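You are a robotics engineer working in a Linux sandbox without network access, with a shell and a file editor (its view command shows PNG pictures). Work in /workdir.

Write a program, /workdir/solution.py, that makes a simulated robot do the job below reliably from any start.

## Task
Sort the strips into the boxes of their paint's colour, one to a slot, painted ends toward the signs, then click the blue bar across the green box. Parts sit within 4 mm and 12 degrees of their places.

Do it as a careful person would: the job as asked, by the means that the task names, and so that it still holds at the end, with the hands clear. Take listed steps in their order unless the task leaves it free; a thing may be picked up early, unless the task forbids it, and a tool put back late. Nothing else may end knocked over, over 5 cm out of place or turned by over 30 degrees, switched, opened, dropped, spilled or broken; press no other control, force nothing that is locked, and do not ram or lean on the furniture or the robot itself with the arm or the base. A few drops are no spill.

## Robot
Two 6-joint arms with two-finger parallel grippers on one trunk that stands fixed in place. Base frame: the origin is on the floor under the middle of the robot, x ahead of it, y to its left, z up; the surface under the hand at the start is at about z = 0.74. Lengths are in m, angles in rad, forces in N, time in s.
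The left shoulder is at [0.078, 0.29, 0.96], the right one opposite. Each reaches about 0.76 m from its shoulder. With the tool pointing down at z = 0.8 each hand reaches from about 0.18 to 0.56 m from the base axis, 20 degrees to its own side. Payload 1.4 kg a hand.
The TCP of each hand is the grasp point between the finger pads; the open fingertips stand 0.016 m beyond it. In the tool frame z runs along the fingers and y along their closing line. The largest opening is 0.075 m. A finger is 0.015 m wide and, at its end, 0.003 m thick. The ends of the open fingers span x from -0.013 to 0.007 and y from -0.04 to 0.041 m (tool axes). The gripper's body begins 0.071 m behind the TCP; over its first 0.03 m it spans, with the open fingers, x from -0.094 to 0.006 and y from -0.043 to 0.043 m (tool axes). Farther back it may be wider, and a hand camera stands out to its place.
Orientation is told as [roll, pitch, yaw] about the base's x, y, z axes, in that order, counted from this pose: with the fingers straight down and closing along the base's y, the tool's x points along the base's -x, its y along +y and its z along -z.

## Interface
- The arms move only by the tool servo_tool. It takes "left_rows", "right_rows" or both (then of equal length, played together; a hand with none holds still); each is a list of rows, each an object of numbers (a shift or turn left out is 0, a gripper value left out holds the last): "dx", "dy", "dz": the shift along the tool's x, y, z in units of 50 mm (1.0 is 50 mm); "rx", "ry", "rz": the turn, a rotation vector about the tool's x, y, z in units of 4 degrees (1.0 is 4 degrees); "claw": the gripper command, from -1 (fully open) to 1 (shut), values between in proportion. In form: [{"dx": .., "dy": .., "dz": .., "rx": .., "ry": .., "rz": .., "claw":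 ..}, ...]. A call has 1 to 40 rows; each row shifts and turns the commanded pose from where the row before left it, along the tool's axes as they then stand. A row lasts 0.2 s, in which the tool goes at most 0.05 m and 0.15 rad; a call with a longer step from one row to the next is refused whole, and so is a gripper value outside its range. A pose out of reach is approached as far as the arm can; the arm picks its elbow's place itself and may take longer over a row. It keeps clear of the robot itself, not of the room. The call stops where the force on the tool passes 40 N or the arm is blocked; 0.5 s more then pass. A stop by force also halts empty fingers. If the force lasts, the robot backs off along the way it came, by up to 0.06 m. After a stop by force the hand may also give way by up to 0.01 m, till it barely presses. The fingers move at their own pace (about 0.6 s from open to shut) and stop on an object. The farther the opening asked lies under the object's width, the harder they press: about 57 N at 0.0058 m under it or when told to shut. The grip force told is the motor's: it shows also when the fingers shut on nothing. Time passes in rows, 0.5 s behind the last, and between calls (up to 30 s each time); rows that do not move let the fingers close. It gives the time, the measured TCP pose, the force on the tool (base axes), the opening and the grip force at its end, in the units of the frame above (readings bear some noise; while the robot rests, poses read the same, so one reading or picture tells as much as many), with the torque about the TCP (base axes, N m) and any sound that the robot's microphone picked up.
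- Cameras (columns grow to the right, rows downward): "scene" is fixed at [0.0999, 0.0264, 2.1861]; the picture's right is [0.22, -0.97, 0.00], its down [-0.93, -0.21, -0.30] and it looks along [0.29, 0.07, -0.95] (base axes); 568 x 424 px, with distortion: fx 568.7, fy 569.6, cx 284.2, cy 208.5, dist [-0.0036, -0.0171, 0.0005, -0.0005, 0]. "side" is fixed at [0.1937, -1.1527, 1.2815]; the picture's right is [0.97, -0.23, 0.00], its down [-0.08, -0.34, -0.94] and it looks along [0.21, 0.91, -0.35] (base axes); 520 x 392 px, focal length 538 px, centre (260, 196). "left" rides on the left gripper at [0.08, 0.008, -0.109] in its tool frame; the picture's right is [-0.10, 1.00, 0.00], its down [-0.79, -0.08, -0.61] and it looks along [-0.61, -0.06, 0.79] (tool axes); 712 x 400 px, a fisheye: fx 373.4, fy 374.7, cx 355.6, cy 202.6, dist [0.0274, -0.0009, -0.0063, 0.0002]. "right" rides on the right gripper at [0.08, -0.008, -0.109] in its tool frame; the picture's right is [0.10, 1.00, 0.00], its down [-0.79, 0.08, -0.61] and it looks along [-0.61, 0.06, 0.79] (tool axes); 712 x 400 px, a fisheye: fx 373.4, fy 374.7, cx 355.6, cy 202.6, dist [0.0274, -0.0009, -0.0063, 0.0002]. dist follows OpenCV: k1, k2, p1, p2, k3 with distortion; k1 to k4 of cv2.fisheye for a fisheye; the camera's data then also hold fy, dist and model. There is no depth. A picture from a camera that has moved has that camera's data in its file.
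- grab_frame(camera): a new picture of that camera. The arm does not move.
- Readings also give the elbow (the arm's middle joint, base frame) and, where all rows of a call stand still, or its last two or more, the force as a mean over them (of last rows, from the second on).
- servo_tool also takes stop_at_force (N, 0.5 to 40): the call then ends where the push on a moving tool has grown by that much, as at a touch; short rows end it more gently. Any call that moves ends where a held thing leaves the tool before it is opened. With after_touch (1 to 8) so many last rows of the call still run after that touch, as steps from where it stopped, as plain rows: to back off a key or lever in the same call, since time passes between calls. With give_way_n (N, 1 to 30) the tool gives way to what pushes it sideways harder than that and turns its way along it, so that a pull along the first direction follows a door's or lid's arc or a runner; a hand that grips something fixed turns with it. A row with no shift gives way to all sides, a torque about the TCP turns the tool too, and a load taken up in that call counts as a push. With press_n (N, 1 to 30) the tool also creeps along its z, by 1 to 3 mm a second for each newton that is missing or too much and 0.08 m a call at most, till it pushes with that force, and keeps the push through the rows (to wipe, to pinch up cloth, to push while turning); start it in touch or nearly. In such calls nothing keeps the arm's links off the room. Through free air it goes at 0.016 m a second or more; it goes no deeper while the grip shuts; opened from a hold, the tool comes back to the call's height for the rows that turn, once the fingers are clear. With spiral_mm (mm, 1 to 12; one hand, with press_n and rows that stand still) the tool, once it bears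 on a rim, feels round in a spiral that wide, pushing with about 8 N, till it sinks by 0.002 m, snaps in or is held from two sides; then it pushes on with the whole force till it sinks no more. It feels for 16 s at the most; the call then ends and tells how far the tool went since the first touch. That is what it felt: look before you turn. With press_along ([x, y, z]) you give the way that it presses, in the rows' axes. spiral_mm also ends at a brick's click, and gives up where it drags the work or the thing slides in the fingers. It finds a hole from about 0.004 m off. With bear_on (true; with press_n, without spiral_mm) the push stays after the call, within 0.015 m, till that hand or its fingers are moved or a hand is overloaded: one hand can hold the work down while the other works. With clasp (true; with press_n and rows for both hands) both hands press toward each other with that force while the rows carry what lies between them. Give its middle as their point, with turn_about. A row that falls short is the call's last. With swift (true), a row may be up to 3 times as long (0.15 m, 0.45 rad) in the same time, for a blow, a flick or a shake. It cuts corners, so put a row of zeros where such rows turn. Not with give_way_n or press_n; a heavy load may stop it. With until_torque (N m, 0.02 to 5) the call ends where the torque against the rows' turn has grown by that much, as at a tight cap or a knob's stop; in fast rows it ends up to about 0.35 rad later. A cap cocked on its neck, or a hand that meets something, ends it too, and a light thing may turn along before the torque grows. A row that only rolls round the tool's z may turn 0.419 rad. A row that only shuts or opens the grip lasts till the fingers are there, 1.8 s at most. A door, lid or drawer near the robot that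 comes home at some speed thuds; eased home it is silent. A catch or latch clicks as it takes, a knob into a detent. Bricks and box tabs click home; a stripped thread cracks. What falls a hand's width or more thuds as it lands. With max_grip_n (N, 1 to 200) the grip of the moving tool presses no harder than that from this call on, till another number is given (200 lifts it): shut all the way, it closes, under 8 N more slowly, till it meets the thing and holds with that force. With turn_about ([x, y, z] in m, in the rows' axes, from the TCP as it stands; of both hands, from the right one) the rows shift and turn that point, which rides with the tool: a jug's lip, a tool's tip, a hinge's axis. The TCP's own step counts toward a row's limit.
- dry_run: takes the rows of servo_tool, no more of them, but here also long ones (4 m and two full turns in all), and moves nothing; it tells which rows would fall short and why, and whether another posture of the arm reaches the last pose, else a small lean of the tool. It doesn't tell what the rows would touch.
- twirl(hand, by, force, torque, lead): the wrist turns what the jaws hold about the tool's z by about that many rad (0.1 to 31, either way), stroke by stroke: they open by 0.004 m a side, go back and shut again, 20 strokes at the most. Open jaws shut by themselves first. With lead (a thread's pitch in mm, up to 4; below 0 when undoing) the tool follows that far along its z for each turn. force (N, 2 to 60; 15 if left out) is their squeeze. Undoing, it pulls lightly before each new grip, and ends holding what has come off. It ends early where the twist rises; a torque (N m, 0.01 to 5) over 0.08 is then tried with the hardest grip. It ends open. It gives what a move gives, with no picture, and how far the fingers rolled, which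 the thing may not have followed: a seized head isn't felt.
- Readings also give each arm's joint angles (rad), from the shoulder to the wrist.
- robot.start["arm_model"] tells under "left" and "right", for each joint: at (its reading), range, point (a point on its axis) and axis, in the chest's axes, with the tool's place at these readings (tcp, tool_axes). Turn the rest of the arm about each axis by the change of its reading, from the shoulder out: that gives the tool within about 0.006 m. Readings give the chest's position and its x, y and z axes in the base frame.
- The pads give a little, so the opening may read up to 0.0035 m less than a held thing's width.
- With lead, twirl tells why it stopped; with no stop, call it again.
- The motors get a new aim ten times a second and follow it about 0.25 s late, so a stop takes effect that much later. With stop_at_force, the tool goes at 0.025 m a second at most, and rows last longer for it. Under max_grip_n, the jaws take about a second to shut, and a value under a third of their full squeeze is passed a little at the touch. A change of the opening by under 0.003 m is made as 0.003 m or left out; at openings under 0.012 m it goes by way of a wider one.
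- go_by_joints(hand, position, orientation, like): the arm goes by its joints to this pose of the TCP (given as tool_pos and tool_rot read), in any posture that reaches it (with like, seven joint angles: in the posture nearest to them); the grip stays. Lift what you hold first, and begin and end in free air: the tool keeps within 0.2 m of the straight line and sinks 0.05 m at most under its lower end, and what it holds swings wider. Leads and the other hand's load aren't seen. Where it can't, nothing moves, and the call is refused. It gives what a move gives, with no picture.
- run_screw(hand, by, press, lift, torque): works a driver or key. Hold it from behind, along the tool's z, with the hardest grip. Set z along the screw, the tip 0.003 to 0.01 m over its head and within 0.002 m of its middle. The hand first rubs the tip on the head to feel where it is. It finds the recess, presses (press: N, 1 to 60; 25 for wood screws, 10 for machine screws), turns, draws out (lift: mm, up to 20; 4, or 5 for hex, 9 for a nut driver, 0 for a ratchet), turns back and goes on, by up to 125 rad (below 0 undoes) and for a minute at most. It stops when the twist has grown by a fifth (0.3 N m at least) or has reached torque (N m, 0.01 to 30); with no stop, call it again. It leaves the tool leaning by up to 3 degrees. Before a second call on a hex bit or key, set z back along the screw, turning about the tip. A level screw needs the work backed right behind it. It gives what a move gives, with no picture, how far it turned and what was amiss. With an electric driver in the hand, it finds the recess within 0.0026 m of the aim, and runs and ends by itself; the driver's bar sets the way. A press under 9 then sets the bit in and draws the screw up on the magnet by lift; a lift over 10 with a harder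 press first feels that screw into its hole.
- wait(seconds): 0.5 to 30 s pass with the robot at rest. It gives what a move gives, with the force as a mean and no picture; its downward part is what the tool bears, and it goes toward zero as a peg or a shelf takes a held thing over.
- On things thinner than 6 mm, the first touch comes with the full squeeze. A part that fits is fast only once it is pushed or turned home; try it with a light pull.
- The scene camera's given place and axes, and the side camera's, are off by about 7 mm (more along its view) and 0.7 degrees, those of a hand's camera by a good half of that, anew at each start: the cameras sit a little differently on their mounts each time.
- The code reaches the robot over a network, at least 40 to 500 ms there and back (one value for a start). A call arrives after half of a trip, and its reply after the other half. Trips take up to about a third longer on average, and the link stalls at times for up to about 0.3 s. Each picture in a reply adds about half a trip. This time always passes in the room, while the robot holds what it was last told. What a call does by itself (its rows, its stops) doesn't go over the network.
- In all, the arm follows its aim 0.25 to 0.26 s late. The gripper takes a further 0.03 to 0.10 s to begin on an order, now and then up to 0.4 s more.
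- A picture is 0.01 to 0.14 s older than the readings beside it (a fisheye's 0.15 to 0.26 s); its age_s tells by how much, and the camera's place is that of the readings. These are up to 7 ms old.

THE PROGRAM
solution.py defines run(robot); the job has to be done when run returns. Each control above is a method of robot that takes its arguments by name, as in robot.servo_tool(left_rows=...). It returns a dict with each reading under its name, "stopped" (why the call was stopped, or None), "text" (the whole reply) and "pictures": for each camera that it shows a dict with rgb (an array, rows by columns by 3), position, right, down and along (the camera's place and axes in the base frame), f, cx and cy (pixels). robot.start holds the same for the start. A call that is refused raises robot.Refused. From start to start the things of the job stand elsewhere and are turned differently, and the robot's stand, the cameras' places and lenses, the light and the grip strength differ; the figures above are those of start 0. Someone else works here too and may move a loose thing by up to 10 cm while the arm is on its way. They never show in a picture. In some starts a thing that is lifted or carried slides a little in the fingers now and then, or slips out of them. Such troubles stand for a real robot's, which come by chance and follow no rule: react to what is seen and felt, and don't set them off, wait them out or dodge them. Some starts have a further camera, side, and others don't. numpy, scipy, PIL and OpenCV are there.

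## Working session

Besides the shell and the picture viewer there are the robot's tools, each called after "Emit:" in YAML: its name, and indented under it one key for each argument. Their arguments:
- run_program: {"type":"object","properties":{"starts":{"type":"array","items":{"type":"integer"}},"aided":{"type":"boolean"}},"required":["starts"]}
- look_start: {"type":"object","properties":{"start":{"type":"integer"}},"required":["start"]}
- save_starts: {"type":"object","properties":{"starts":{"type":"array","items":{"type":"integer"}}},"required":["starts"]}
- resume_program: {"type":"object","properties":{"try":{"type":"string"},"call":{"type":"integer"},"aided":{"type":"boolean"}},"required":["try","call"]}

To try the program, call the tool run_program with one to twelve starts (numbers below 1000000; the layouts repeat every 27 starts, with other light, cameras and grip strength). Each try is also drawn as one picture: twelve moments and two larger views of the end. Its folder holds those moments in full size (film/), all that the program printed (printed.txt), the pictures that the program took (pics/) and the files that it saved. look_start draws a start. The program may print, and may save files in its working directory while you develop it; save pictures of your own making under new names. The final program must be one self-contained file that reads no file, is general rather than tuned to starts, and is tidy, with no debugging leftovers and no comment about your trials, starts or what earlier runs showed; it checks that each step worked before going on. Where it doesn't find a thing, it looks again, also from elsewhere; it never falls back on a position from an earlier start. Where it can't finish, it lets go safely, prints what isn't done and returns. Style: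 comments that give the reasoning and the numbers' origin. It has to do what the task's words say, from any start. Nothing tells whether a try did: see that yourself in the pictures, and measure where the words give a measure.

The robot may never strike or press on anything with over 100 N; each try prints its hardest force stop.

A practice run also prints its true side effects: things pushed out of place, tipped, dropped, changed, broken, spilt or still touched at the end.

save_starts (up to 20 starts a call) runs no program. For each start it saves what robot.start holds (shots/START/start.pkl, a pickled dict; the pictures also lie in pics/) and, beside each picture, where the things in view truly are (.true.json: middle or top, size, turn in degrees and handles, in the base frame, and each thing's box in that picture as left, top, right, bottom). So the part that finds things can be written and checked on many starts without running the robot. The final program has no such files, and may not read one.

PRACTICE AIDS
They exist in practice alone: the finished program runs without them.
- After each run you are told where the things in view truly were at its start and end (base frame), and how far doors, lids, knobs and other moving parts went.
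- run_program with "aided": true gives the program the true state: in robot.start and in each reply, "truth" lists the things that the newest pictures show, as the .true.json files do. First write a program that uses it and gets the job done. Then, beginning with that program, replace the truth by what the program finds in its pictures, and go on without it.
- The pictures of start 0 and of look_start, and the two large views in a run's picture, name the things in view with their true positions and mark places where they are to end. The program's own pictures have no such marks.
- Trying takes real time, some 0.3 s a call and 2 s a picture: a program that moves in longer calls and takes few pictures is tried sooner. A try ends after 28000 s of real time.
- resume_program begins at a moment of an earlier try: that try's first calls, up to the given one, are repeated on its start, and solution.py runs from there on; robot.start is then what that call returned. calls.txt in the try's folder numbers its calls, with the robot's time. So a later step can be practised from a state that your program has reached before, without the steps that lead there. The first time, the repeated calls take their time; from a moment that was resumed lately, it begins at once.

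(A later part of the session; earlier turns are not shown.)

Emit:
run_program:
  starts: [1,2,6,11,17]
  aided: true

```text
start 1: the program ran to its end; ended at 108 s after 63 calls; force stops 0; side effects: none; picture: runs/005_start1/film.png
truly, at the start (base frame, m): yellow-tipped strip middle [0.458, 0.58, 0.766], turned -66.0 degrees; green-tipped strip middle [0.467, 0.56, 0.766], turned -66.0 degrees; green-tipped strip middle [0.476, 0.539, 0.766], turned 114.0 degrees; yellow-tipped strip middle [0.485, 0.519, 0.766], turned -66.0 degrees; green-tipped strip middle [0.494, 0.499, 0.766], turned -66.0 degrees; yellow-tipped strip middle [0.503, 0.479, 0.766], turned 114.0 degrees; yellow-tipped strip middle [0.512, 0.459, 0.766], turned -66.0 degrees; green-tipped strip middle [0.521, 0.439, 0.766], turned -66.0 degrees; green-tipped strip middle [0.547, -0.145, 0.766], turned -81.0 degrees; red-tipped strip middle [0.55, -0.167, 0.766], turned 99.0 degrees; green-tipped strip middle [0.554, -0.188, 0.766], turned -81.0 degrees; green-tipped strip middle [0.557, -0.21, 0.766], turned -81.0 degrees; red-tipped strip middle [0.561, -0.232, 0.766], turned -81.0 degrees; red-tipped strip middle [0.565, -0.253, 0.766], turned -81.0 degrees; green-tipped strip middle [0.568, -0.275, 0.766], turned 99.0 degrees; red-tipped strip middle [0.572, -0.297, 0.766], turned -81.0 degrees
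truly, at the end (base frame, m): yellow-tipped strip middle [0.458, 0.58, 0.766], turned -66.0 degrees; green-tipped strip middle [0.467, 0.56, 0.766], turned -66.0 degrees; green-tipped strip middle [0.476, 0.539, 0.766], turned 114.0 degrees; yellow-tipped strip middle [0.485, 0.519, 0.766], turned -66.0 degrees; green-tipped strip middle [0.494, 0.499, 0.766], turned -66.0 degrees; yellow-tipped strip middle [0.503, 0.479, 0.766], turned 114.0 degrees; yellow-tipped strip middle [0.512, 0.459, 0.766], turned -66.0 degrees; green-tipped strip middle [0.521, 0.439, 0.766], turned -66.0 degrees; green-tipped strip middle [0.547, -0.145, 0.766], turned -81.0 degrees; red-tipped strip middle [0.55, -0.167, 0.766], turned 99.0 degrees; green-tipped strip middle [0.554, -0.188, 0.766], turned -81.0 degrees; green-tipped strip middle [0.557, -0.21, 0.766], turned -81.0 degrees; red-tipped strip middle [0.561, -0.232, 0.766], turned -81.0 degrees; red-tipped strip middle [0.565, -0.253, 0.766], turned -81.0 degrees; green-tipped strip middle [0.568, -0.275, 0.766], turned 99.0 degrees; red-tipped strip middle [0.572, -0.297, 0.766], turned -81.0 degrees
.0138 None t 47.2
GO left [0.4485 0.4667 0.83  ] [ 0.     -0.25    1.2189] -> [0.4503, 0.4655, 0.8278] [-0.005, -0.25, 1.21] [2.1, 0.4, -0.6] 0.075 None t 50.9
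GO left [0.5991 0.3312 0.88  ] [ 0.     -0.3     0.0578] -> [0.5992, 0.333, 0.882] [0.005, -0.309, 0.066] [-1.0, 0.4, 0.2] 0.075 None t 55.3
GO left [0.25 0.46 0.98] [0 0 0] -> [0.253, 0.4592, 0.9797] [-0.003, -0.012, 0.014] [1.2, 0.3, 0.2] 0.075 None t 59.7
GO right [0.461 0.093 0.88 ] [ 0.   -0.25  0.  ] -> [0.4446, 0.0512, 0.8912] [0.026, -0.243, 0.007] [-0.5, -0.3, 0.6] 0.075 None t 64.7
GO right [0.521 0.103 0.835] [ 0.   -0.25  0.  ] -> [0.4443, 0.0483, 0.8871] [0.01, -0.236, 0.003] [-1.0, -0.5, 0.9] 0.075 None t 66.4
GO right [0.521 0.103 0.835] [ 0.   -0.25  0.  ] -> [0.4446, 0.0477, 0.8866] [0.01, -0.234, 0.002] [0.2, -0.8, 0.6] 0.05 None t 69.2
GO right [0.521 0.103 0.835] [ 0.   -0.25  0.  ] -> [0.4414, 0.0456, 0.882] [-0.003, -0.22, 0.007] [2.3, 1.6, -0.5] 0.025 None t 71.8
GO right [0.521 0.103 0.835] [ 0.   -0.25  0.  ] -> [0.4439, 0.0478, 0.8862] [0.009, -0.234, 0.003] [-0.1, -0.7, 0.6] 0.012 None t 74.5
GO right [0.521 0.103 0.835] [ 0.   -0.25  0.  ] -> [0.4414, 0.0459, 0.8815] [-0.005, -0.218, 0.007] [1.3, 1.2, -0.1] 0.0 None t 77.1
GO right [ 0.521 -0.037  0.835] [ 0.   -0.25  0.  ] -> [0.4412, -0.0954, 0.8837] [-0.009, -0.222, -0.005] [3.5, 2.0, -0.8] 0.0 None t 80.4
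GO right [ 0.521 -0.037  0.835] [ 0.   -0.25  0.  ] -> [0.4413, -0.0953, 0.8838] [-0.009, -0.222, -0.005] [0.9, -0.1, 0.2] 0.014 None t 83.1
GO right [0.501 0.063 0.835] [ 0. -0.  0.] -> [0.4304, 0.0015, 0.8877] [0.016, -0.042, 0.012] [-3.5, -2.9, -0.4] 0.075 None t 85.4
GO right [0.501 0.023 0.835] [ 0.   -0.25  1.2 ] -> [0.4236, -0.0418, 0.8837] [-0.002, -0.241, 1.195] [2.7, 1.7, 0.5] 0.075 None t 89.9
GO right [ 0.4849 -0.243   0.86  ] [ 0.     -0.25    0.1571] -> [0.4107, -0.3063, 0.9094] [0.003, -0.257, 0.166] [0.3, 0.1, -2.2] 0.075 None t 93.9
GO right [ 0.5067 -0.1889  0.815 ] [ 0.     -0.25    0.1571] -> [0.4286, -0.2519, 0.8658] [0.009, -0.25, 0.166] [1.0, -0.2, 0.3] 0.0138 None t 96.7
GO right [ 0.5223 -0.2876  0.815 ] [ 0.     -0.25    0.1571] -> [0.4472, -0.3514, 0.8648] [-0.007, -0.264, 0.152] [-2.8, 0.8, 0.6] 0.0138 None t 99.8
GO right [ 0.5145 -0.2383  0.83  ] [ 0.     -0.25   -0.6429] -> [0.4396, -0.301, 0.8788] [0.009, -0.253, -0.634] [3.4, -0.3, -0.3] 0.0749 None t 103.5
GO right [ 0.25 -0.46  0.98] [0 0 0] -> [0.1746, -0.5246, 1.0265] [-0.004, -0.015, -0.011] [-1.9, 1.8, -2.5] 0.0749 None t 107.8

start 2: the program ran to its end; ended at 85 s after 63 calls; force stops 0; side effects: none; picture: runs/005_start2/film.png
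truly, at the start (base frame, m): yellow-tipped strip middle [0.395, 0.449, 0.766], turned -70.0 degrees; green-tipped strip middle [0.402, 0.428, 0.766], turned -70.0 degrees; green-tipped strip middle [0.409, 0.407, 0.766], turned 110.0 degrees; yellow-tipped strip middle [0.417, 0.387, 0.766], turned -70.0 degrees; green-tipped strip middle [0.424, 0.366, 0.766], turned -70.0 degrees; yellow-tipped strip middle [0.431, 0.345, 0.766], turned 110.0 degrees; yellow-tipped strip middle [0.439, 0.324, 0.766], turned -70.0 degrees; green-tipped strip middle [0.446, 0.304, 0.766], turned -70.0 degrees; green-tipped strip middle [0.488, -0.242, 0.766], turned -82.0 degrees; red-tipped strip middle [0.491, -0.264, 0.766], turned 98.0 degrees; green-tipped strip middle [0.494, -0.285, 0.766], turned -82.0 degrees; green-tipped strip middle [0.497, -0.307, 0.766], turned -82.0 degrees; red-tipped strip middle [0.5, -0.329, 0.766], turned -82.0 degrees; red-tipped strip middle [0.503, -0.351, 0.766], turned -82.0 degrees; green-tipped strip middle [0.506, -0.372, 0.766], turned 98.0 degrees; red-tipped strip middle [0.509, -0.394, 0.766], turned -82.0 degrees
truly, at the end (base frame, m): yellow-tipped strip middle [0.395, 0.449, 0.766], turned -70.0 degrees; green-tipped strip middle [0.402, 0.428, 0.766], turned -70.0 degrees; green-tipped strip middle [0.409, 0.407, 0.766], turned 110.0 degrees; yellow-tipped strip middle [0.417, 0.387, 0.766], turned -70.0 degrees; green-tipped strip middle [0.424, 0.366, 0.766], turned -70.0 degrees; yellow-tipped strip middle [0.431, 0.345, 0.766], turned 110.0 degrees; yellow-tipped strip middle [0.439, 0.324, 0.766], turned -70.0 degrees; green-tipped strip middle [0.446, 0.304, 0.766], turned -70.0 degrees; green-tipped strip middle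 [0.488, -0.242, 0.766], turned -82.0 degrees; red-tipped strip middle [0.491, -0.264, 0.766], turned 98.0 degrees; green-tipped strip middle [0.494, -0.285, 0.766], turned -82.0 degrees; green-tipped strip middle [0.497, -0.307, 0.766], turned -82.0 degrees; red-tipped strip middle [0.5, -0.329, 0.766], turned -82.0 degrees; red-tipped strip middle [0.503, -0.351, 0.766], turned -82.0 degrees; green-tipped strip middle [0.506, -0.372, 0.766], turned 98.0 degrees; red-tipped strip middle [0.509, -0.394, 0.766], turned -82.0 degrees
 37.6
GO left [0.375  0.3626 0.83  ] [ 0.     -0.25    1.1142] -> [0.3753, 0.3611, 0.8296] [-0.001, -0.248, 1.103] [-0.1, -0.6, -0.8] 0.0749 None t 40.4
GO left [0.5984 0.3414 0.88  ] [ 0.     -0.3     0.0768] -> [0.5981, 0.342, 0.8796] [0.005, -0.304, 0.084] [1.1, 0.7, 0.6] 0.0749 None t 43.8
GO left [0.25 0.46 0.98] [0 0 0] -> [0.2522, 0.4591, 0.9797] [-0.004, -0.007, 0.014] [1.8, 0.9, 0.4] 0.0749 None t 47.2
GO right [0.404 0.018 0.88 ] [ 0.   -0.25  0.  ] -> [0.4035, 0.0209, 0.8809] [0.009, -0.253, 0.008] [-3.5, -2.8, -0.5] 0.075 None t 51.8
GO right [0.464 0.028 0.835] [ 0.   -0.25  0.  ] -> [0.465, 0.0302, 0.8353] [0.004, -0.262, -0.009] [-4.9, -4.1, -0.4] 0.075 None t 53.9
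GO right [0.464 0.028 0.835] [ 0.   -0.25  0.  ] -> [0.4647, 0.0302, 0.8352] [0.004, -0.26, -0.007] [-0.2, 0.5, 0.1] 0.0499 None t 55.7
GO right [0.464 0.028 0.835] [ 0.   -0.25  0.  ] -> [0.4642, 0.0299, 0.8347] [0.002, -0.258, -0.005] [0.6, 0.6, 0.3] 0.025 None t 57.6
GO right [0.464 0.028 0.835] [ 0.   -0.25  0.  ] -> [0.4654, 0.0306, 0.8356] [0.004, -0.262, -0.005] [-5.4, -3.7, 0.3] 0.012 None t 59.4
GO right [0.464 0.028 0.835] [ 0.   -0.25  0.  ] -> [0.4652, 0.0305, 0.8355] [0.002, -0.262, -0.005] [0.3, 0.3, 0.3] 0.0 None t 61.3
GO right [ 0.464 -0.112  0.835] [ 0.   -0.25  0.  ] -> [0.4626, -0.113, 0.8327] [-0.011, -0.244, -0.006] [3.5, 1.7, 0.3] 0.0 None t 63.7
GO right [ 0.464 -0.112  0.835] [ 0.   -0.25  0.  ] -> [0.4627, -0.1128, 0.8327] [-0.011, -0.244, -0.006] [0.2, 0.5, -0.9] 0.0141 None t 65.6
GO right [ 0.444 -0.012  0.835] [ 0. -0.  0.] -> [0.446, -0.0111, 0.8368] [0.0, -0.018, 0.012] [-0.3, 0.2, 1.0] 0.0749 None t 67.9
GO right [ 0.444 -0.052  0.835] [ 0.   -0.25  1.2 ] -> [0.4418, -0.0528, 0.8319] [0.0, -0.236, 1.194] [4.6, 2.5, -0.5] 0.0749 None t 71.5
GO right [ 0.4129 -0.315   0.86  ] [ 0.     -0.25    0.1571] -> [0.4119, -0.3129, 0.8586] [0.005, -0.244, 0.169] [3.0, 0.1, -0.8] 0.0749 None t 74.8
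GO right [ 0.4347 -0.2609  0.815 ] [ 0.     -0.25    0.1571] -> [0.4317, -0.2587, 0.8165] [0.005, -0.246, 0.164] [-1.8, -0.5, -0.2] 0.0139 None t 76.8
GO right [ 0.4503 -0.3596  0.815 ] [ 0.     -0.25    0.1571] -> [0.452, -0.3589, 0.816] [-0.009, -0.26, 0.15] [-2.7, 0.4, 0.3] 0.0139 None t 79.1
GO right [ 0.4425 -0.3103  0.83  ] [ 0.     -0.25   -0.6429] -> [0.4433, -0.3081, 0.8281] [0.008, -0.244, -0.634] [1.6, -0.9, -1.3] 0.075 None t 82.0
GO right [ 0.25 -0.46  0.98] [0 0 0] -> [0.2511, -0.4597, 0.9781] [-0.005, -0.002, -0.01] [-0.2, 0.4, -0.7] 0.075 None t 84.8

start 6: the program ran to its end; ended at 114 s after 63 calls; force stops 0; side effects: none; picture: runs/005_start6/film.png
truly, at the start (base frame, m): yellow-tipped strip middle [0.485, 0.429, 0.766], turned -97.0 degrees; green-tipped strip middle [0.482, 0.407, 0.766], turned -97.0 degrees; green-tipped strip middle [0.48, 0.385, 0.766], turned 83.0 degrees; yellow-tipped strip middle [0.477, 0.363, 0.766], turned -97.0 degrees; green-tipped strip middle [0.474, 0.342, 0.766], turned -97.0 degrees; yellow-tipped strip middle [0.472, 0.32, 0.766], turned 83.0 degrees; yellow-tipped strip middle [0.469, 0.298, 0.766], turned -97.0 degrees; green-tipped strip middle [0.466, 0.276, 0.766], turned -97.0 degrees; green-tipped strip middle [0.523, -0.297, 0.766], turned -104.0 degrees; red-tipped strip middle [0.517, -0.318, 0.766], turned 76.0 degrees; green-tipped strip middle [0.512, -0.34, 0.766], turned -104.0 degrees; green-tipped strip middle [0.507, -0.361, 0.766], turned -104.0 degrees; red-tipped strip middle [0.502, -0.383, 0.766], turned -104.0 degrees; red-tipped strip middle [0.497, -0.404, 0.766], turned -104.0 degrees; green-tipped strip middle [0.492, -0.425, 0.766], turned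 76.0 degrees; red-tipped strip middle [0.487, -0.447, 0.766], turned -104.0 degrees
truly, at the end (base frame, m): yellow-tipped strip middle [0.485, 0.429, 0.766], turned -97.0 degrees; green-tipped strip middle [0.482, 0.407, 0.766], turned -97.0 degrees; green-tipped strip middle [0.48, 0.385, 0.766], turned 83.0 degrees; yellow-tipped strip middle [0.477, 0.363, 0.766], turned -97.0 degrees; green-tipped strip middle [0.474, 0.342, 0.766], turned -97.0 degrees; yellow-tipped strip middle [0.472, 0.32, 0.766], turned 83.0 degrees; yellow-tipped strip middle [0.469, 0.298, 0.766], turned -97.0 degrees; green-tipped strip middle [0.466, 0.276, 0.766], turned -97.0 degrees; green-tipped strip middle [0.523, -0.297, 0.766], turned -104.0 degrees; red-tipped strip middle [0.517, -0.318, 0.766], turned 76.0 degrees; green-tipped strip middle [0.512, -0.34, 0.766], turned -104.0 degrees; green-tipped strip middle [0.507, -0.361, 0.766], turned -104.0 degrees; red-tipped strip middle [0.502, -0.383, 0.766], turned -104.0 degrees; red-tipped strip middle [0.497, -0.404, 0.766], turned -104.0 degrees; green-tipped strip middle [0.492, -0.425, 0.766], turned 76.0 degrees; red-tipped strip middle [0.487, -0.447, 0.766], turned -104.0 degrees
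25    0.6953] -> [0.4499, 0.3543, 0.8311] [-0.007, -0.255, 0.681] [-2.9, -0.8, -0.1] 0.0745 None t 55.4
GO left [0.5996 0.321  0.88  ] [ 0.     -0.3     0.0389] -> [0.5992, 0.3223, 0.8823] [0.003, -0.305, 0.051] [-1.7, -0.4, 1.2] 0.0745 None t 58.9
GO left [0.25 0.46 0.98] [0 0 0] -> [0.2531, 0.4611, 0.9794] [-0.005, -0.009, 0.007] [2.4, 1.6, 1.3] 0.0745 None t 63.3
GO right [ 0.398 -0.039  0.88 ] [ 0.   -0.25  0.  ] -> [0.3981, -0.036, 0.8805] [0.01, -0.253, 0.009] [-2.7, -0.8, -0.3] 0.0749 None t 67.8
GO right [ 0.458 -0.029  0.835] [ 0.   -0.25  0.  ] -> [0.4603, -0.0258, 0.8373] [0.007, -0.262, -0.011] [-4.4, -2.9, 0.0] 0.0749 None t 70.8
GO right [ 0.458 -0.029  0.835] [ 0.   -0.25  0.  ] -> [0.4608, -0.0253, 0.8371] [0.007, -0.262, -0.011] [-4.2, -3.1, 0.7] 0.0502 None t 73.6
GO right [ 0.458 -0.029  0.835] [ 0.   -0.25  0.  ] -> [0.4608, -0.0253, 0.8371] [0.005, -0.262, -0.01] [0.1, -0.3, 1.4] 0.0251 None t 76.3
GO right [ 0.458 -0.029  0.835] [ 0.   -0.25  0.  ] -> [0.4605, -0.0256, 0.8371] [0.005, -0.26, -0.008] [-0.9, -0.3, 0.6] 0.0122 None t 79.0
GO right [ 0.458 -0.029  0.835] [ 0.   -0.25  0.  ] -> [0.4588, -0.0275, 0.8353] [0.002, -0.253, -0.008] [0.5, 0.3, -0.2] 0.0 None t 81.8
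GO right [ 0.458 -0.169  0.835] [ 0.   -0.25  0.  ] -> [0.4585, -0.1684, 0.8333] [-0.002, -0.241, -0.009] [3.7, 1.8, -1.6] 0.0 None t 85.2
GO right [ 0.458 -0.169  0.835] [ 0.   -0.25  0.  ] -> [0.4582, -0.1677, 0.8333] [-0.003, -0.243, -0.007] [-0.4, -0.6, -1.3] 0.0141 None t 87.9
GO right [ 0.438 -0.069  0.835] [ 0. -0.  0.] -> [0.4372, -0.0691, 0.8362] [-0.002, -0.014, 0.009] [-2.6, -2.1, 0.4] 0.0745 None t 91.0
GO right [ 0.438 -0.109  0.835] [ 0.   -0.25  1.2 ] -> [0.4356, -0.1097, 0.8332] [0.004, -0.243, 1.194] [2.8, 0.7, 0.3] 0.0745 None t 95.7
GO right [ 0.4525 -0.3494  0.86  ] [ 0.     -0.25   -0.2094] -> [0.4536, -0.3489, 0.86] [0.007, -0.26, -0.197] [-0.8, 0.4, 0.2] 0.0745 None t 100.6
GO right [ 0.4923 -0.3068  0.815 ] [ 0.     -0.25   -0.2094] -> [0.4906, -0.3065, 0.8169] [0.002, -0.246, -0.199] [0.4, 0.2, 0.3] 0.0141 None t 103.5
GO right [ 0.4715 -0.4046  0.815 ] [ 0.     -0.25   -0.2094] -> [0.4691, -0.4044, 0.8138] [0.0, -0.239, -0.216] [0.8, -0.2, -1.4] 0.0141 None t 106.8
GO right [ 0.4819 -0.3557  0.83  ] [ 0.     -0.25   -1.0094] -> [0.4833, -0.3536, 0.8296] [0.007, -0.249, -0.998] [-2.0, 0.4, -0.8] 0.0749 None t 110.5
GO right [ 0.25 -0.46  0.98] [0 0 0] -> [0.2505, -0.4631, 0.9791] [-0.007, -0.002, -0.012] [-1.0, -0.4, -1.6] 0.0749 None t 114.2

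start 11: the program ran to its end; ended at 90 s after 63 calls; force stops 0; side effects: none; picture: runs/005_start11/film.png
truly, at the start (base frame, m): yellow-tipped strip middle [0.378, 0.384, 0.766], turned -75.0 degrees; green-tipped strip middle [0.384, 0.362, 0.766], turned -75.0 degrees; green-tipped strip middle [0.389, 0.341, 0.766], turned 105.0 degrees; yellow-tipped strip middle [0.395, 0.32, 0.766], turned -75.0 degrees; green-tipped strip middle [0.401, 0.299, 0.766], turned -75.0 degrees; yellow-tipped strip middle [0.407, 0.277, 0.766], turned 105.0 degrees; yellow-tipped strip middle [0.412, 0.256, 0.766], turned -75.0 degrees; green-tipped strip middle [0.418, 0.235, 0.766], turned -75.0 degrees; green-tipped strip middle [0.448, -0.254, 0.766], turned -98.0 degrees; red-tipped strip middle [0.445, -0.276, 0.766], turned 82.0 degrees; green-tipped strip middle [0.442, -0.298, 0.766], turned -98.0 degrees; green-tipped strip middle [0.439, -0.32, 0.766], turned -98.0 degrees; red-tipped strip middle [0.436, -0.341, 0.766], turned -98.0 degrees; red-tipped strip middle [0.433, -0.363, 0.766], turned -98.0 degrees; green-tipped strip middle [0.43, -0.385, 0.766], turned 82.0 degrees; red-tipped strip middle [0.427, -0.407, 0.766], turned -98.0 degrees
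truly, at the end (base frame, m): yellow-tipped strip middle [0.378, 0.384, 0.766], turned -75.0 degrees; green-tipped strip middle [0.384, 0.362, 0.766], turned -75.0 degrees; green-tipped strip middle [0.389, 0.341, 0.766], turned 105.0 degrees; yellow-tipped strip middle [0.395, 0.32, 0.766], turned -75.0 degrees; green-tipped strip middle [0.401, 0.299, 0.766], turned -75.0 degrees; yellow-tipped strip middle [0.407, 0.277, 0.766], turned 105.0 degrees; yellow-tipped strip middle [0.412, 0.256, 0.766], turned -75.0 degrees; green-tipped strip middle [0.418, 0.235, 0.766], turned -75.0 degrees; green-tipped strip middle [0.448, -0.254, 0.766], turned -98.0 degrees; red-tipped strip middle [0.445, -0.276, 0.766], turned 82.0 degrees; green-tipped strip middle [0.442, -0.298, 0.766], turned -98.0 degrees; green-tipped strip middle [0.439, -0.32, 0.766], turned -98.0 degrees; red-tipped strip middle [0.436, -0.341, 0.766], turned -98.0 degrees; red-tipped strip middle [0.433, -0.363, 0.766], turned -98.0 degrees; green-tipped strip middle [0.43, -0.385, 0.766], turned 82.0 degrees; red-tipped strip middle [0.427, -0.407, 0.766], turned -98.0 degrees
] [ 0.     -0.25    1.0618] -> [0.3611, 0.2812, 0.8295] [-0.009, -0.249, 1.051] [1.6, -0.5, -0.3] 0.075 None t 44.1
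GO left [0.58   0.2973 0.88  ] [ 0.     -0.3    -0.0053] -> [0.5809, 0.2981, 0.8819] [0.005, -0.309, 0.002] [-6.2, -0.2, -0.2] 0.075 None t 47.5
GO left [0.25 0.46 0.98] [0 0 0] -> [0.2529, 0.4586, 0.9817] [0.0, -0.009, 0.007] [2.0, 0.3, 1.2] 0.075 None t 51.0
GO right [ 0.407 -0.048  0.88 ] [ 0.   -0.25  0.  ] -> [0.4065, -0.0453, 0.8809] [0.007, -0.255, 0.007] [-3.3, -2.0, 0.7] 0.075 None t 55.2
GO right [ 0.467 -0.038  0.835] [ 0.   -0.25  0.  ] -> [0.4686, -0.0368, 0.8347] [0.002, -0.262, -0.009] [-4.0, -2.1, -0.5] 0.075 None t 57.4
GO right [ 0.467 -0.038  0.835] [ 0.   -0.25  0.  ] -> [0.4691, -0.0376, 0.8346] [0.002, -0.262, -0.007] [-2.7, -1.9, 1.2] 0.0499 None t 59.3
GO right [ 0.467 -0.038  0.835] [ 0.   -0.25  0.  ] -> [0.4689, -0.0373, 0.8347] [0.002, -0.262, -0.007] [-1.0, -0.3, 0.2] 0.0251 None t 61.3
GO right [ 0.467 -0.038  0.835] [ 0.   -0.25  0.  ] -> [0.4689, -0.0371, 0.8345] [0.002, -0.262, -0.005] [-0.1, 0.3, 0.3] 0.0121 None t 63.2
GO right [ 0.467 -0.038  0.835] [ 0.   -0.25  0.  ] -> [0.469, -0.0376, 0.8341] [0.002, -0.26, -0.005] [-4.1, -2.0, -0.2] 0.0 None t 65.2
GO right [ 0.467 -0.178  0.835] [ 0.   -0.25  0.  ] -> [0.4644, -0.1779, 0.8325] [-0.007, -0.243, -0.003] [1.8, 1.0, -0.7] 0.0 None t 67.7
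GO right [ 0.467 -0.178  0.835] [ 0.   -0.25  0.  ] -> [0.4643, -0.1776, 0.8326] [-0.005, -0.243, -0.004] [1.2, 0.6, -1.0] 0.0139 None t 69.7
GO right [ 0.447 -0.078  0.835] [ 0. -0.  0.] -> [0.4496, -0.0772, 0.8344] [-0.004, -0.014, 0.004] [-3.9, -1.7, 0.1] 0.075 None t 72.0
GO right [ 0.447 -0.118  0.835] [ 0.   -0.25  1.2 ] -> [0.4469, -0.119, 0.833] [0.003, -0.236, 1.194] [3.7, 2.0, 0.0] 0.075 None t 75.8
GO right [ 0.3709 -0.32    0.86  ] [ 0.     -0.25   -0.1571] -> [0.3707, -0.3185, 0.8598] [0.003, -0.246, -0.15] [3.0, -0.4, -0.5] 0.075 None t 79.7
GO right [ 0.4083 -0.2754  0.815 ] [ 0.     -0.25   -0.1571] -> [0.4069, -0.2743, 0.8158] [0.005, -0.245, -0.148] [-2.6, -0.8, 1.3] 0.0139 None t 81.8
GO right [ 0.3927 -0.3741  0.815 ] [ 0.     -0.25   -0.1571] -> [0.3916, -0.3731, 0.8139] [-0.005, -0.239, -0.164] [0.4, 0.3, -0.1] 0.0139 None t 84.2
GO right [ 0.4005 -0.3247  0.83  ] [ 0.     -0.25   -0.9571] -> [0.4011, -0.3229, 0.8298] [0.005, -0.25, -0.948] [-1.4, -1.0, -0.7] 0.075 None t 87.1
GO right [ 0.25 -0.46  0.98] [0 0 0] -> [0.253, -0.4608, 0.9796] [-0.01, -0.004, -0.013] [1.2, -0.3, -0.3] 0.075 None t 89.9

start 17: the program ran to its end; ended at 101 s after 63 calls; force stops 0; side effects: none; picture: runs/005_start17/film.png
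truly, at the start (base frame, m): yellow-tipped strip middle [0.459, 0.393, 0.766], turned -111.0 degrees; green-tipped strip middle [0.451, 0.372, 0.766], turned -111.0 degrees; green-tipped strip middle [0.443, 0.351, 0.766], turned 69.0 degrees; yellow-tipped strip middle [0.435, 0.331, 0.766], turned -111.0 degrees; green-tipped strip middle [0.428, 0.31, 0.766], turned -111.0 degrees; yellow-tipped strip middle [0.42, 0.29, 0.766], turned 69.0 degrees; yellow-tipped strip middle [0.412, 0.269, 0.766], turned -111.0 degrees; green-tipped strip middle [0.404, 0.249, 0.766], turned -111.0 degrees; green-tipped strip middle [0.532, -0.331, 0.766], turned -105.0 degrees; red-tipped strip middle [0.526, -0.353, 0.766], turned 75.0 degrees; green-tipped strip middle [0.52, -0.374, 0.766], turned -105.0 degrees; green-tipped strip middle [0.515, -0.395, 0.766], turned -105.0 degrees; red-tipped strip middle [0.509, -0.417, 0.766], turned -105.0 degrees; red-tipped strip middle [0.504, -0.438, 0.766], turned -105.0 degrees; green-tipped strip middle [0.498, -0.459, 0.766], turned 75.0 degrees; red-tipped strip middle [0.492, -0.48, 0.766], turned -105.0 degrees
truly, at the end (base frame, m): yellow-tipped strip middle [0.459, 0.393, 0.766], turned -111.0 degrees; green-tipped strip middle [0.451, 0.372, 0.766], turned -111.0 degrees; green-tipped strip middle [0.443, 0.351, 0.766], turned 69.0 degrees; yellow-tipped strip middle [0.435, 0.331, 0.766], turned -111.0 degrees; green-tipped strip middle [0.428, 0.31, 0.766], turned -111.0 degrees; yellow-tipped strip middle [0.42, 0.29, 0.766], turned 69.0 degrees; yellow-tipped strip middle [0.412, 0.269, 0.766], turned -111.0 degrees; green-tipped strip middle [0.404, 0.249, 0.766], turned -111.0 degrees; green-tipped strip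 middle [0.532, -0.331, 0.766], turned -105.0 degrees; red-tipped strip middle [0.526, -0.353, 0.766], turned 75.0 degrees; green-tipped strip middle [0.52, -0.374, 0.766], turned -105.0 degrees; green-tipped strip middle [0.515, -0.395, 0.766], turned -105.0 degrees; red-tipped strip middle [0.509, -0.417, 0.766], turned -105.0 degrees; red-tipped strip middle [0.504, -0.438, 0.766], turned -105.0 degrees; green-tipped strip middle [0.498, -0.459, 0.766], turned 75.0 degrees; red-tipped strip middle [0.492, -0.48, 0.766], turned -105.0 degrees
3  ] [ 0.     -0.25    0.4335] -> [0.4, 0.3342, 0.8298] [-0.009, -0.252, 0.424] [-3.4, 0.2, 0.6] 0.0746 None t 49.2
GO left [0.5996 0.2781 0.88  ] [ 0.     -0.3    -0.0406] -> [0.6001, 0.281, 0.8809] [0.002, -0.313, -0.026] [-3.9, 0.9, 0.0] 0.0746 None t 52.8
GO left [0.25 0.46 0.98] [0 0 0] -> [0.2504, 0.4589, 0.978] [-0.002, -0.007, 0.008] [1.3, 0.9, 0.8] 0.0746 None t 56.9
GO right [ 0.386 -0.087  0.88 ] [ 0.   -0.25  0.  ] -> [0.3835, -0.0859, 0.8804] [0.002, -0.242, 0.007] [-1.3, -0.9, -0.1] 0.0749 None t 60.9
GO right [ 0.446 -0.077  0.835] [ 0.   -0.25  0.  ] -> [0.4448, -0.0783, 0.8349] [-0.004, -0.25, -0.007] [-2.9, -0.5, 0.7] 0.0749 None t 63.5
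GO right [ 0.446 -0.077  0.835] [ 0.   -0.25  0.  ] -> [0.446, -0.0776, 0.8353] [-0.002, -0.251, -0.007] [-2.6, -1.9, 0.3] 0.0499 None t 65.8
GO right [ 0.446 -0.077  0.835] [ 0.   -0.25  0.  ] -> [0.4455, -0.0778, 0.8349] [-0.004, -0.251, -0.007] [0.2, 0.4, 0.3] 0.025 None t 68.1
GO right [ 0.446 -0.077  0.835] [ 0.   -0.25  0.  ] -> [0.4454, -0.078, 0.8347] [-0.004, -0.251, -0.007] [1.1, 0.2, 0.5] 0.012 None t 70.4
GO right [ 0.446 -0.077  0.835] [ 0.   -0.25  0.  ] -> [0.4453, -0.0777, 0.8345] [-0.004, -0.251, -0.005] [-2.1, -1.0, 0.6] 0.0 None t 72.8
GO right [ 0.446 -0.217  0.835] [ 0.   -0.25  0.  ] -> [0.4447, -0.2179, 0.8331] [-0.003, -0.239, -0.009] [1.5, 0.6, -1.0] 0.0 None t 75.7
GO right [ 0.446 -0.217  0.835] [ 0.   -0.25  0.  ] -> [0.4444, -0.2179, 0.8326] [-0.002, -0.241, -0.009] [-0.6, 0.0, -0.4] 0.014 None t 78.0
GO right [ 0.426 -0.117  0.835] [ 0. -0.  0.] -> [0.4284, -0.1171, 0.8357] [-0.001, -0.01, 0.013] [-3.7, -1.6, 0.4] 0.0749 None t 80.7
GO right [ 0.426 -0.157  0.835] [ 0.   -0.25  1.2 ] -> [0.4234, -0.1579, 0.8328] [0.007, -0.239, 1.189] [1.7, 0.6, -0.5] 0.0749 None t 84.9
GO right [ 0.4444 -0.3819  0.86  ] [ 0.     -0.25   -0.2618] -> [0.4456, -0.3818, 0.8584] [0.007, -0.26, -0.252] [-2.7, 0.4, 0.5] 0.0749 None t 89.4
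GO right [ 0.4863 -0.3414  0.815 ] [ 0.     -0.25   -0.2618] -> [0.4836, -0.3393, 0.8159] [0.006, -0.239, -0.25] [-3.4, 0.0, 0.8] 0.0138 None t 91.9
GO right [ 0.4604 -0.4379  0.815 ] [ 0.     -0.25   -0.2618] -> [0.4598, -0.437, 0.8137] [-0.002, -0.239, -0.271] [-1.8, 0.8, -0.5] 0.0138 None t 94.7
GO right [ 0.4734 -0.3896  0.83  ] [ 0.     -0.25   -1.0618] -> [0.4736, -0.39, 0.8282] [0.0, -0.248, -1.049] [0.1, -0.3, -1.9] 0.0749 None t 98.0
GO right [ 0.25 -0.46  0.98] [0 0 0] -> [0.254, -0.46, 0.978] [-0.007, 0.003, -0.011] [1.3, -0.3, -0.9] 0.0749 None t 101.3
```

```bash
cd /workdir; ls runs
```

```text
003_start0
004_start0
005_start1
005_start11
005_start17
005_start2
005_start6
```

```bash
cd /workdir; ls; ls dev runs; wc -l dev/*.py; cat dev/geo.py; cat dev/base0.py
```

```text
dev
pics
runs
shots
solution.py
start0
tools.py
v
dev:
ba.py
base0.py
boxviews.pkl
geo.py
t1.py
trk.py

runs:
003_start0
004_start0
005_start1
005_start11
005_start17
005_start2
005_start6
   31 dev/ba.py
   31 dev/base0.py
   34 dev/geo.py
    4 dev/t1.py
  166 dev/trk.py
  266 total
import numpy as np, cv2, pickle, json
from scipy.spatial.transform import Rotation as Rot
np.set_printoptions(precision=4,suppress=True,linewidth=200)
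def pose(R=np.eye(3),p=(0,0,0)):
    T=np.eye(4);T[:3,:3]=R;T[:3,3]=p;return T
def inv(T): return pose(T[:3,:3].T,-T[:3,:3].T@T[:3,3])
def apply(T,P): return np.asarray(P)@T[:3,:3].T+T[:3,3]
def twist(v): return pose(Rot.from_rotvec(v[3:6]).as_matrix(),v[:3])
def untwist(T): return np.r_[T[:3,3],Rot.from_matrix(T[:3,:3]).as_rotvec()]
def flat(x,y,z,yaw): return pose(Rot.from_euler('z',yaw).as_matrix(),(x,y,z))
R0=np.diag([-1.,1,-1])
def tool(r,h): return pose(Rot.from_euler('xyz',r[h+'_tool_rot']).as_matrix()@R0,r[h+'_tool_pos'])
class Cam:
    def __init__(s,p):
        s.rgb=p['rgb'];s.f=np.array([p['f'],p.get('fy',p['f'])]);s.c=np.array([p['cx'],p['cy']])
        s.k=np.array(p.get('dist',[0]*5),float);s.fish=p.get('model')=='fisheye'
        s.T=pose(Rot.from_matrix(np.array([p['right'],p['down'],p['along']]).T).as_matrix(),p['position'])
    def proj(s,P):
        x,y,z=P[...,0],P[...,1],P[...,2];k=s.k
        if s.fish:
            r=np.hypot(x,y)+1e-12;t=np.arctan2(r,z);t2=t*t
            d=t*(1+t2*(k[0]+t2*(k[1]+t2*(k[2]+t2*k[3]))))/r
            return np.stack([x*d,y*d],-1)*s.f+s.c
        x=x/z;y=y/z;r2=x*x+y*y;d=1+r2*(k[0]+r2*(k[1]+r2*k[4]))
        return np.stack([x*d+2*k[2]*x*y+k[3]*(r2+2*x*x),y*d+k[2]*(r2+2*y*y)+2*k[3]*x*y],-1)*s.f+s.c
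    def rays(s,uv):
        uv=np.asarray(uv,float).reshape(-1,1,2);K=np.array([[s.f[0],0,s.c[0]],[0,s.f[1],s.c[1]],[0,0,1]])
        q=(cv2.fisheye.undistortPoints(uv,K,s.k) if s.fish else cv2.undistortPoints(uv,K,s.k)).reshape(-1,2)
        d=np.c_[q,np.ones(len(q))];return d/np.linalg.norm(d,axis=1,keepdims=True)
def ortho(c,T,z,x0,x1,y0,y1,res):
    xs=np.arange(x1,x0,-res);ys=np.arange(y1,y0,-res)
    X,Y=np.meshgrid(xs,ys,indexing='ij');P=np.stack([X,Y,0*X+z],-1)
    uv=c.proj(apply(T,P)).astype(np.float32)
    return cv2.remap(np.ascontiguousarray(c.rgb[...,::-1]),uv[...,0],uv[...,1],cv2.INTER_CUBIC)
import numpy as np, time, pickle, cv2
from scipy.spatial.transform import Rotation as Rot
np.set_printoptions(precision=4,suppress=True,linewidth=200)
R0=np.diag([-1.,1,-1])
def rot(rpy): return Rot.from_euler('xyz',rpy).as_matrix()@R0
LOG=[]
class B:
    def __init__(s,robot):
        s.robot=robot;st=robot.start;s.r=st
        s.cmd={h:(np.array(st[h+'_tool_pos']),rot(st[h+'_tool_rot'])) for h in('left','right')}
        LOG.append(dict(tag='start',r=st))
    def go(s,h,p,rpy,claw=None,v=0.03,hold=1,**kw):
        p0,Ra=s.cmd[h];Rb=rot(rpy);p=np.array(p,float)
        rv=Rot.from_matrix(Ra.T@Rb).as_rotvec()
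        n=int(max(1,np.ceil(np.linalg.norm(p-p0)/v),np.ceil(np.linalg.norm(rv)/0.12)))
        rows=[];R=Ra
        for i in range(n):
            d=R.T@(p-p0)/n/0.05;w=np.degrees(rv/n)/4
            r=dict(dx=d[0],dy=d[1],dz=d[2],rx=w[0],ry=w[1],rz=w[2])
            if claw is not None:r['claw']=claw
            rows.append({k:float(x) for k,x in r.items()});R=R@Rot.from_rotvec(rv/n).as_matrix()
        rows+=[{'dx':0.}]*hold
        r=s.robot.servo_tool(**{h+'_rows':rows},**kw)
        s.cmd[h]=(p,Rb);s.r=r
        print('GO',h,p,np.array(rpy),'->',r[h+'_tool_pos'],r[h+'_tool_rot'],r[h+'_force'],r[h+'_opening'],r['stopped'],'t',r['time'])
        return r
    def grab(s,c,tag=''):
        r=s.robot.grab_frame(camera=c)
        LOG.append(dict(tag=tag,cam=c,pic=r['pictures'][c],r={k:v for k,v in s.r.items() if k!='pictures'},truth=r.get('truth')))
        return r
    def save(s): pickle.dump(LOG,open('log.pkl','wb'))
```

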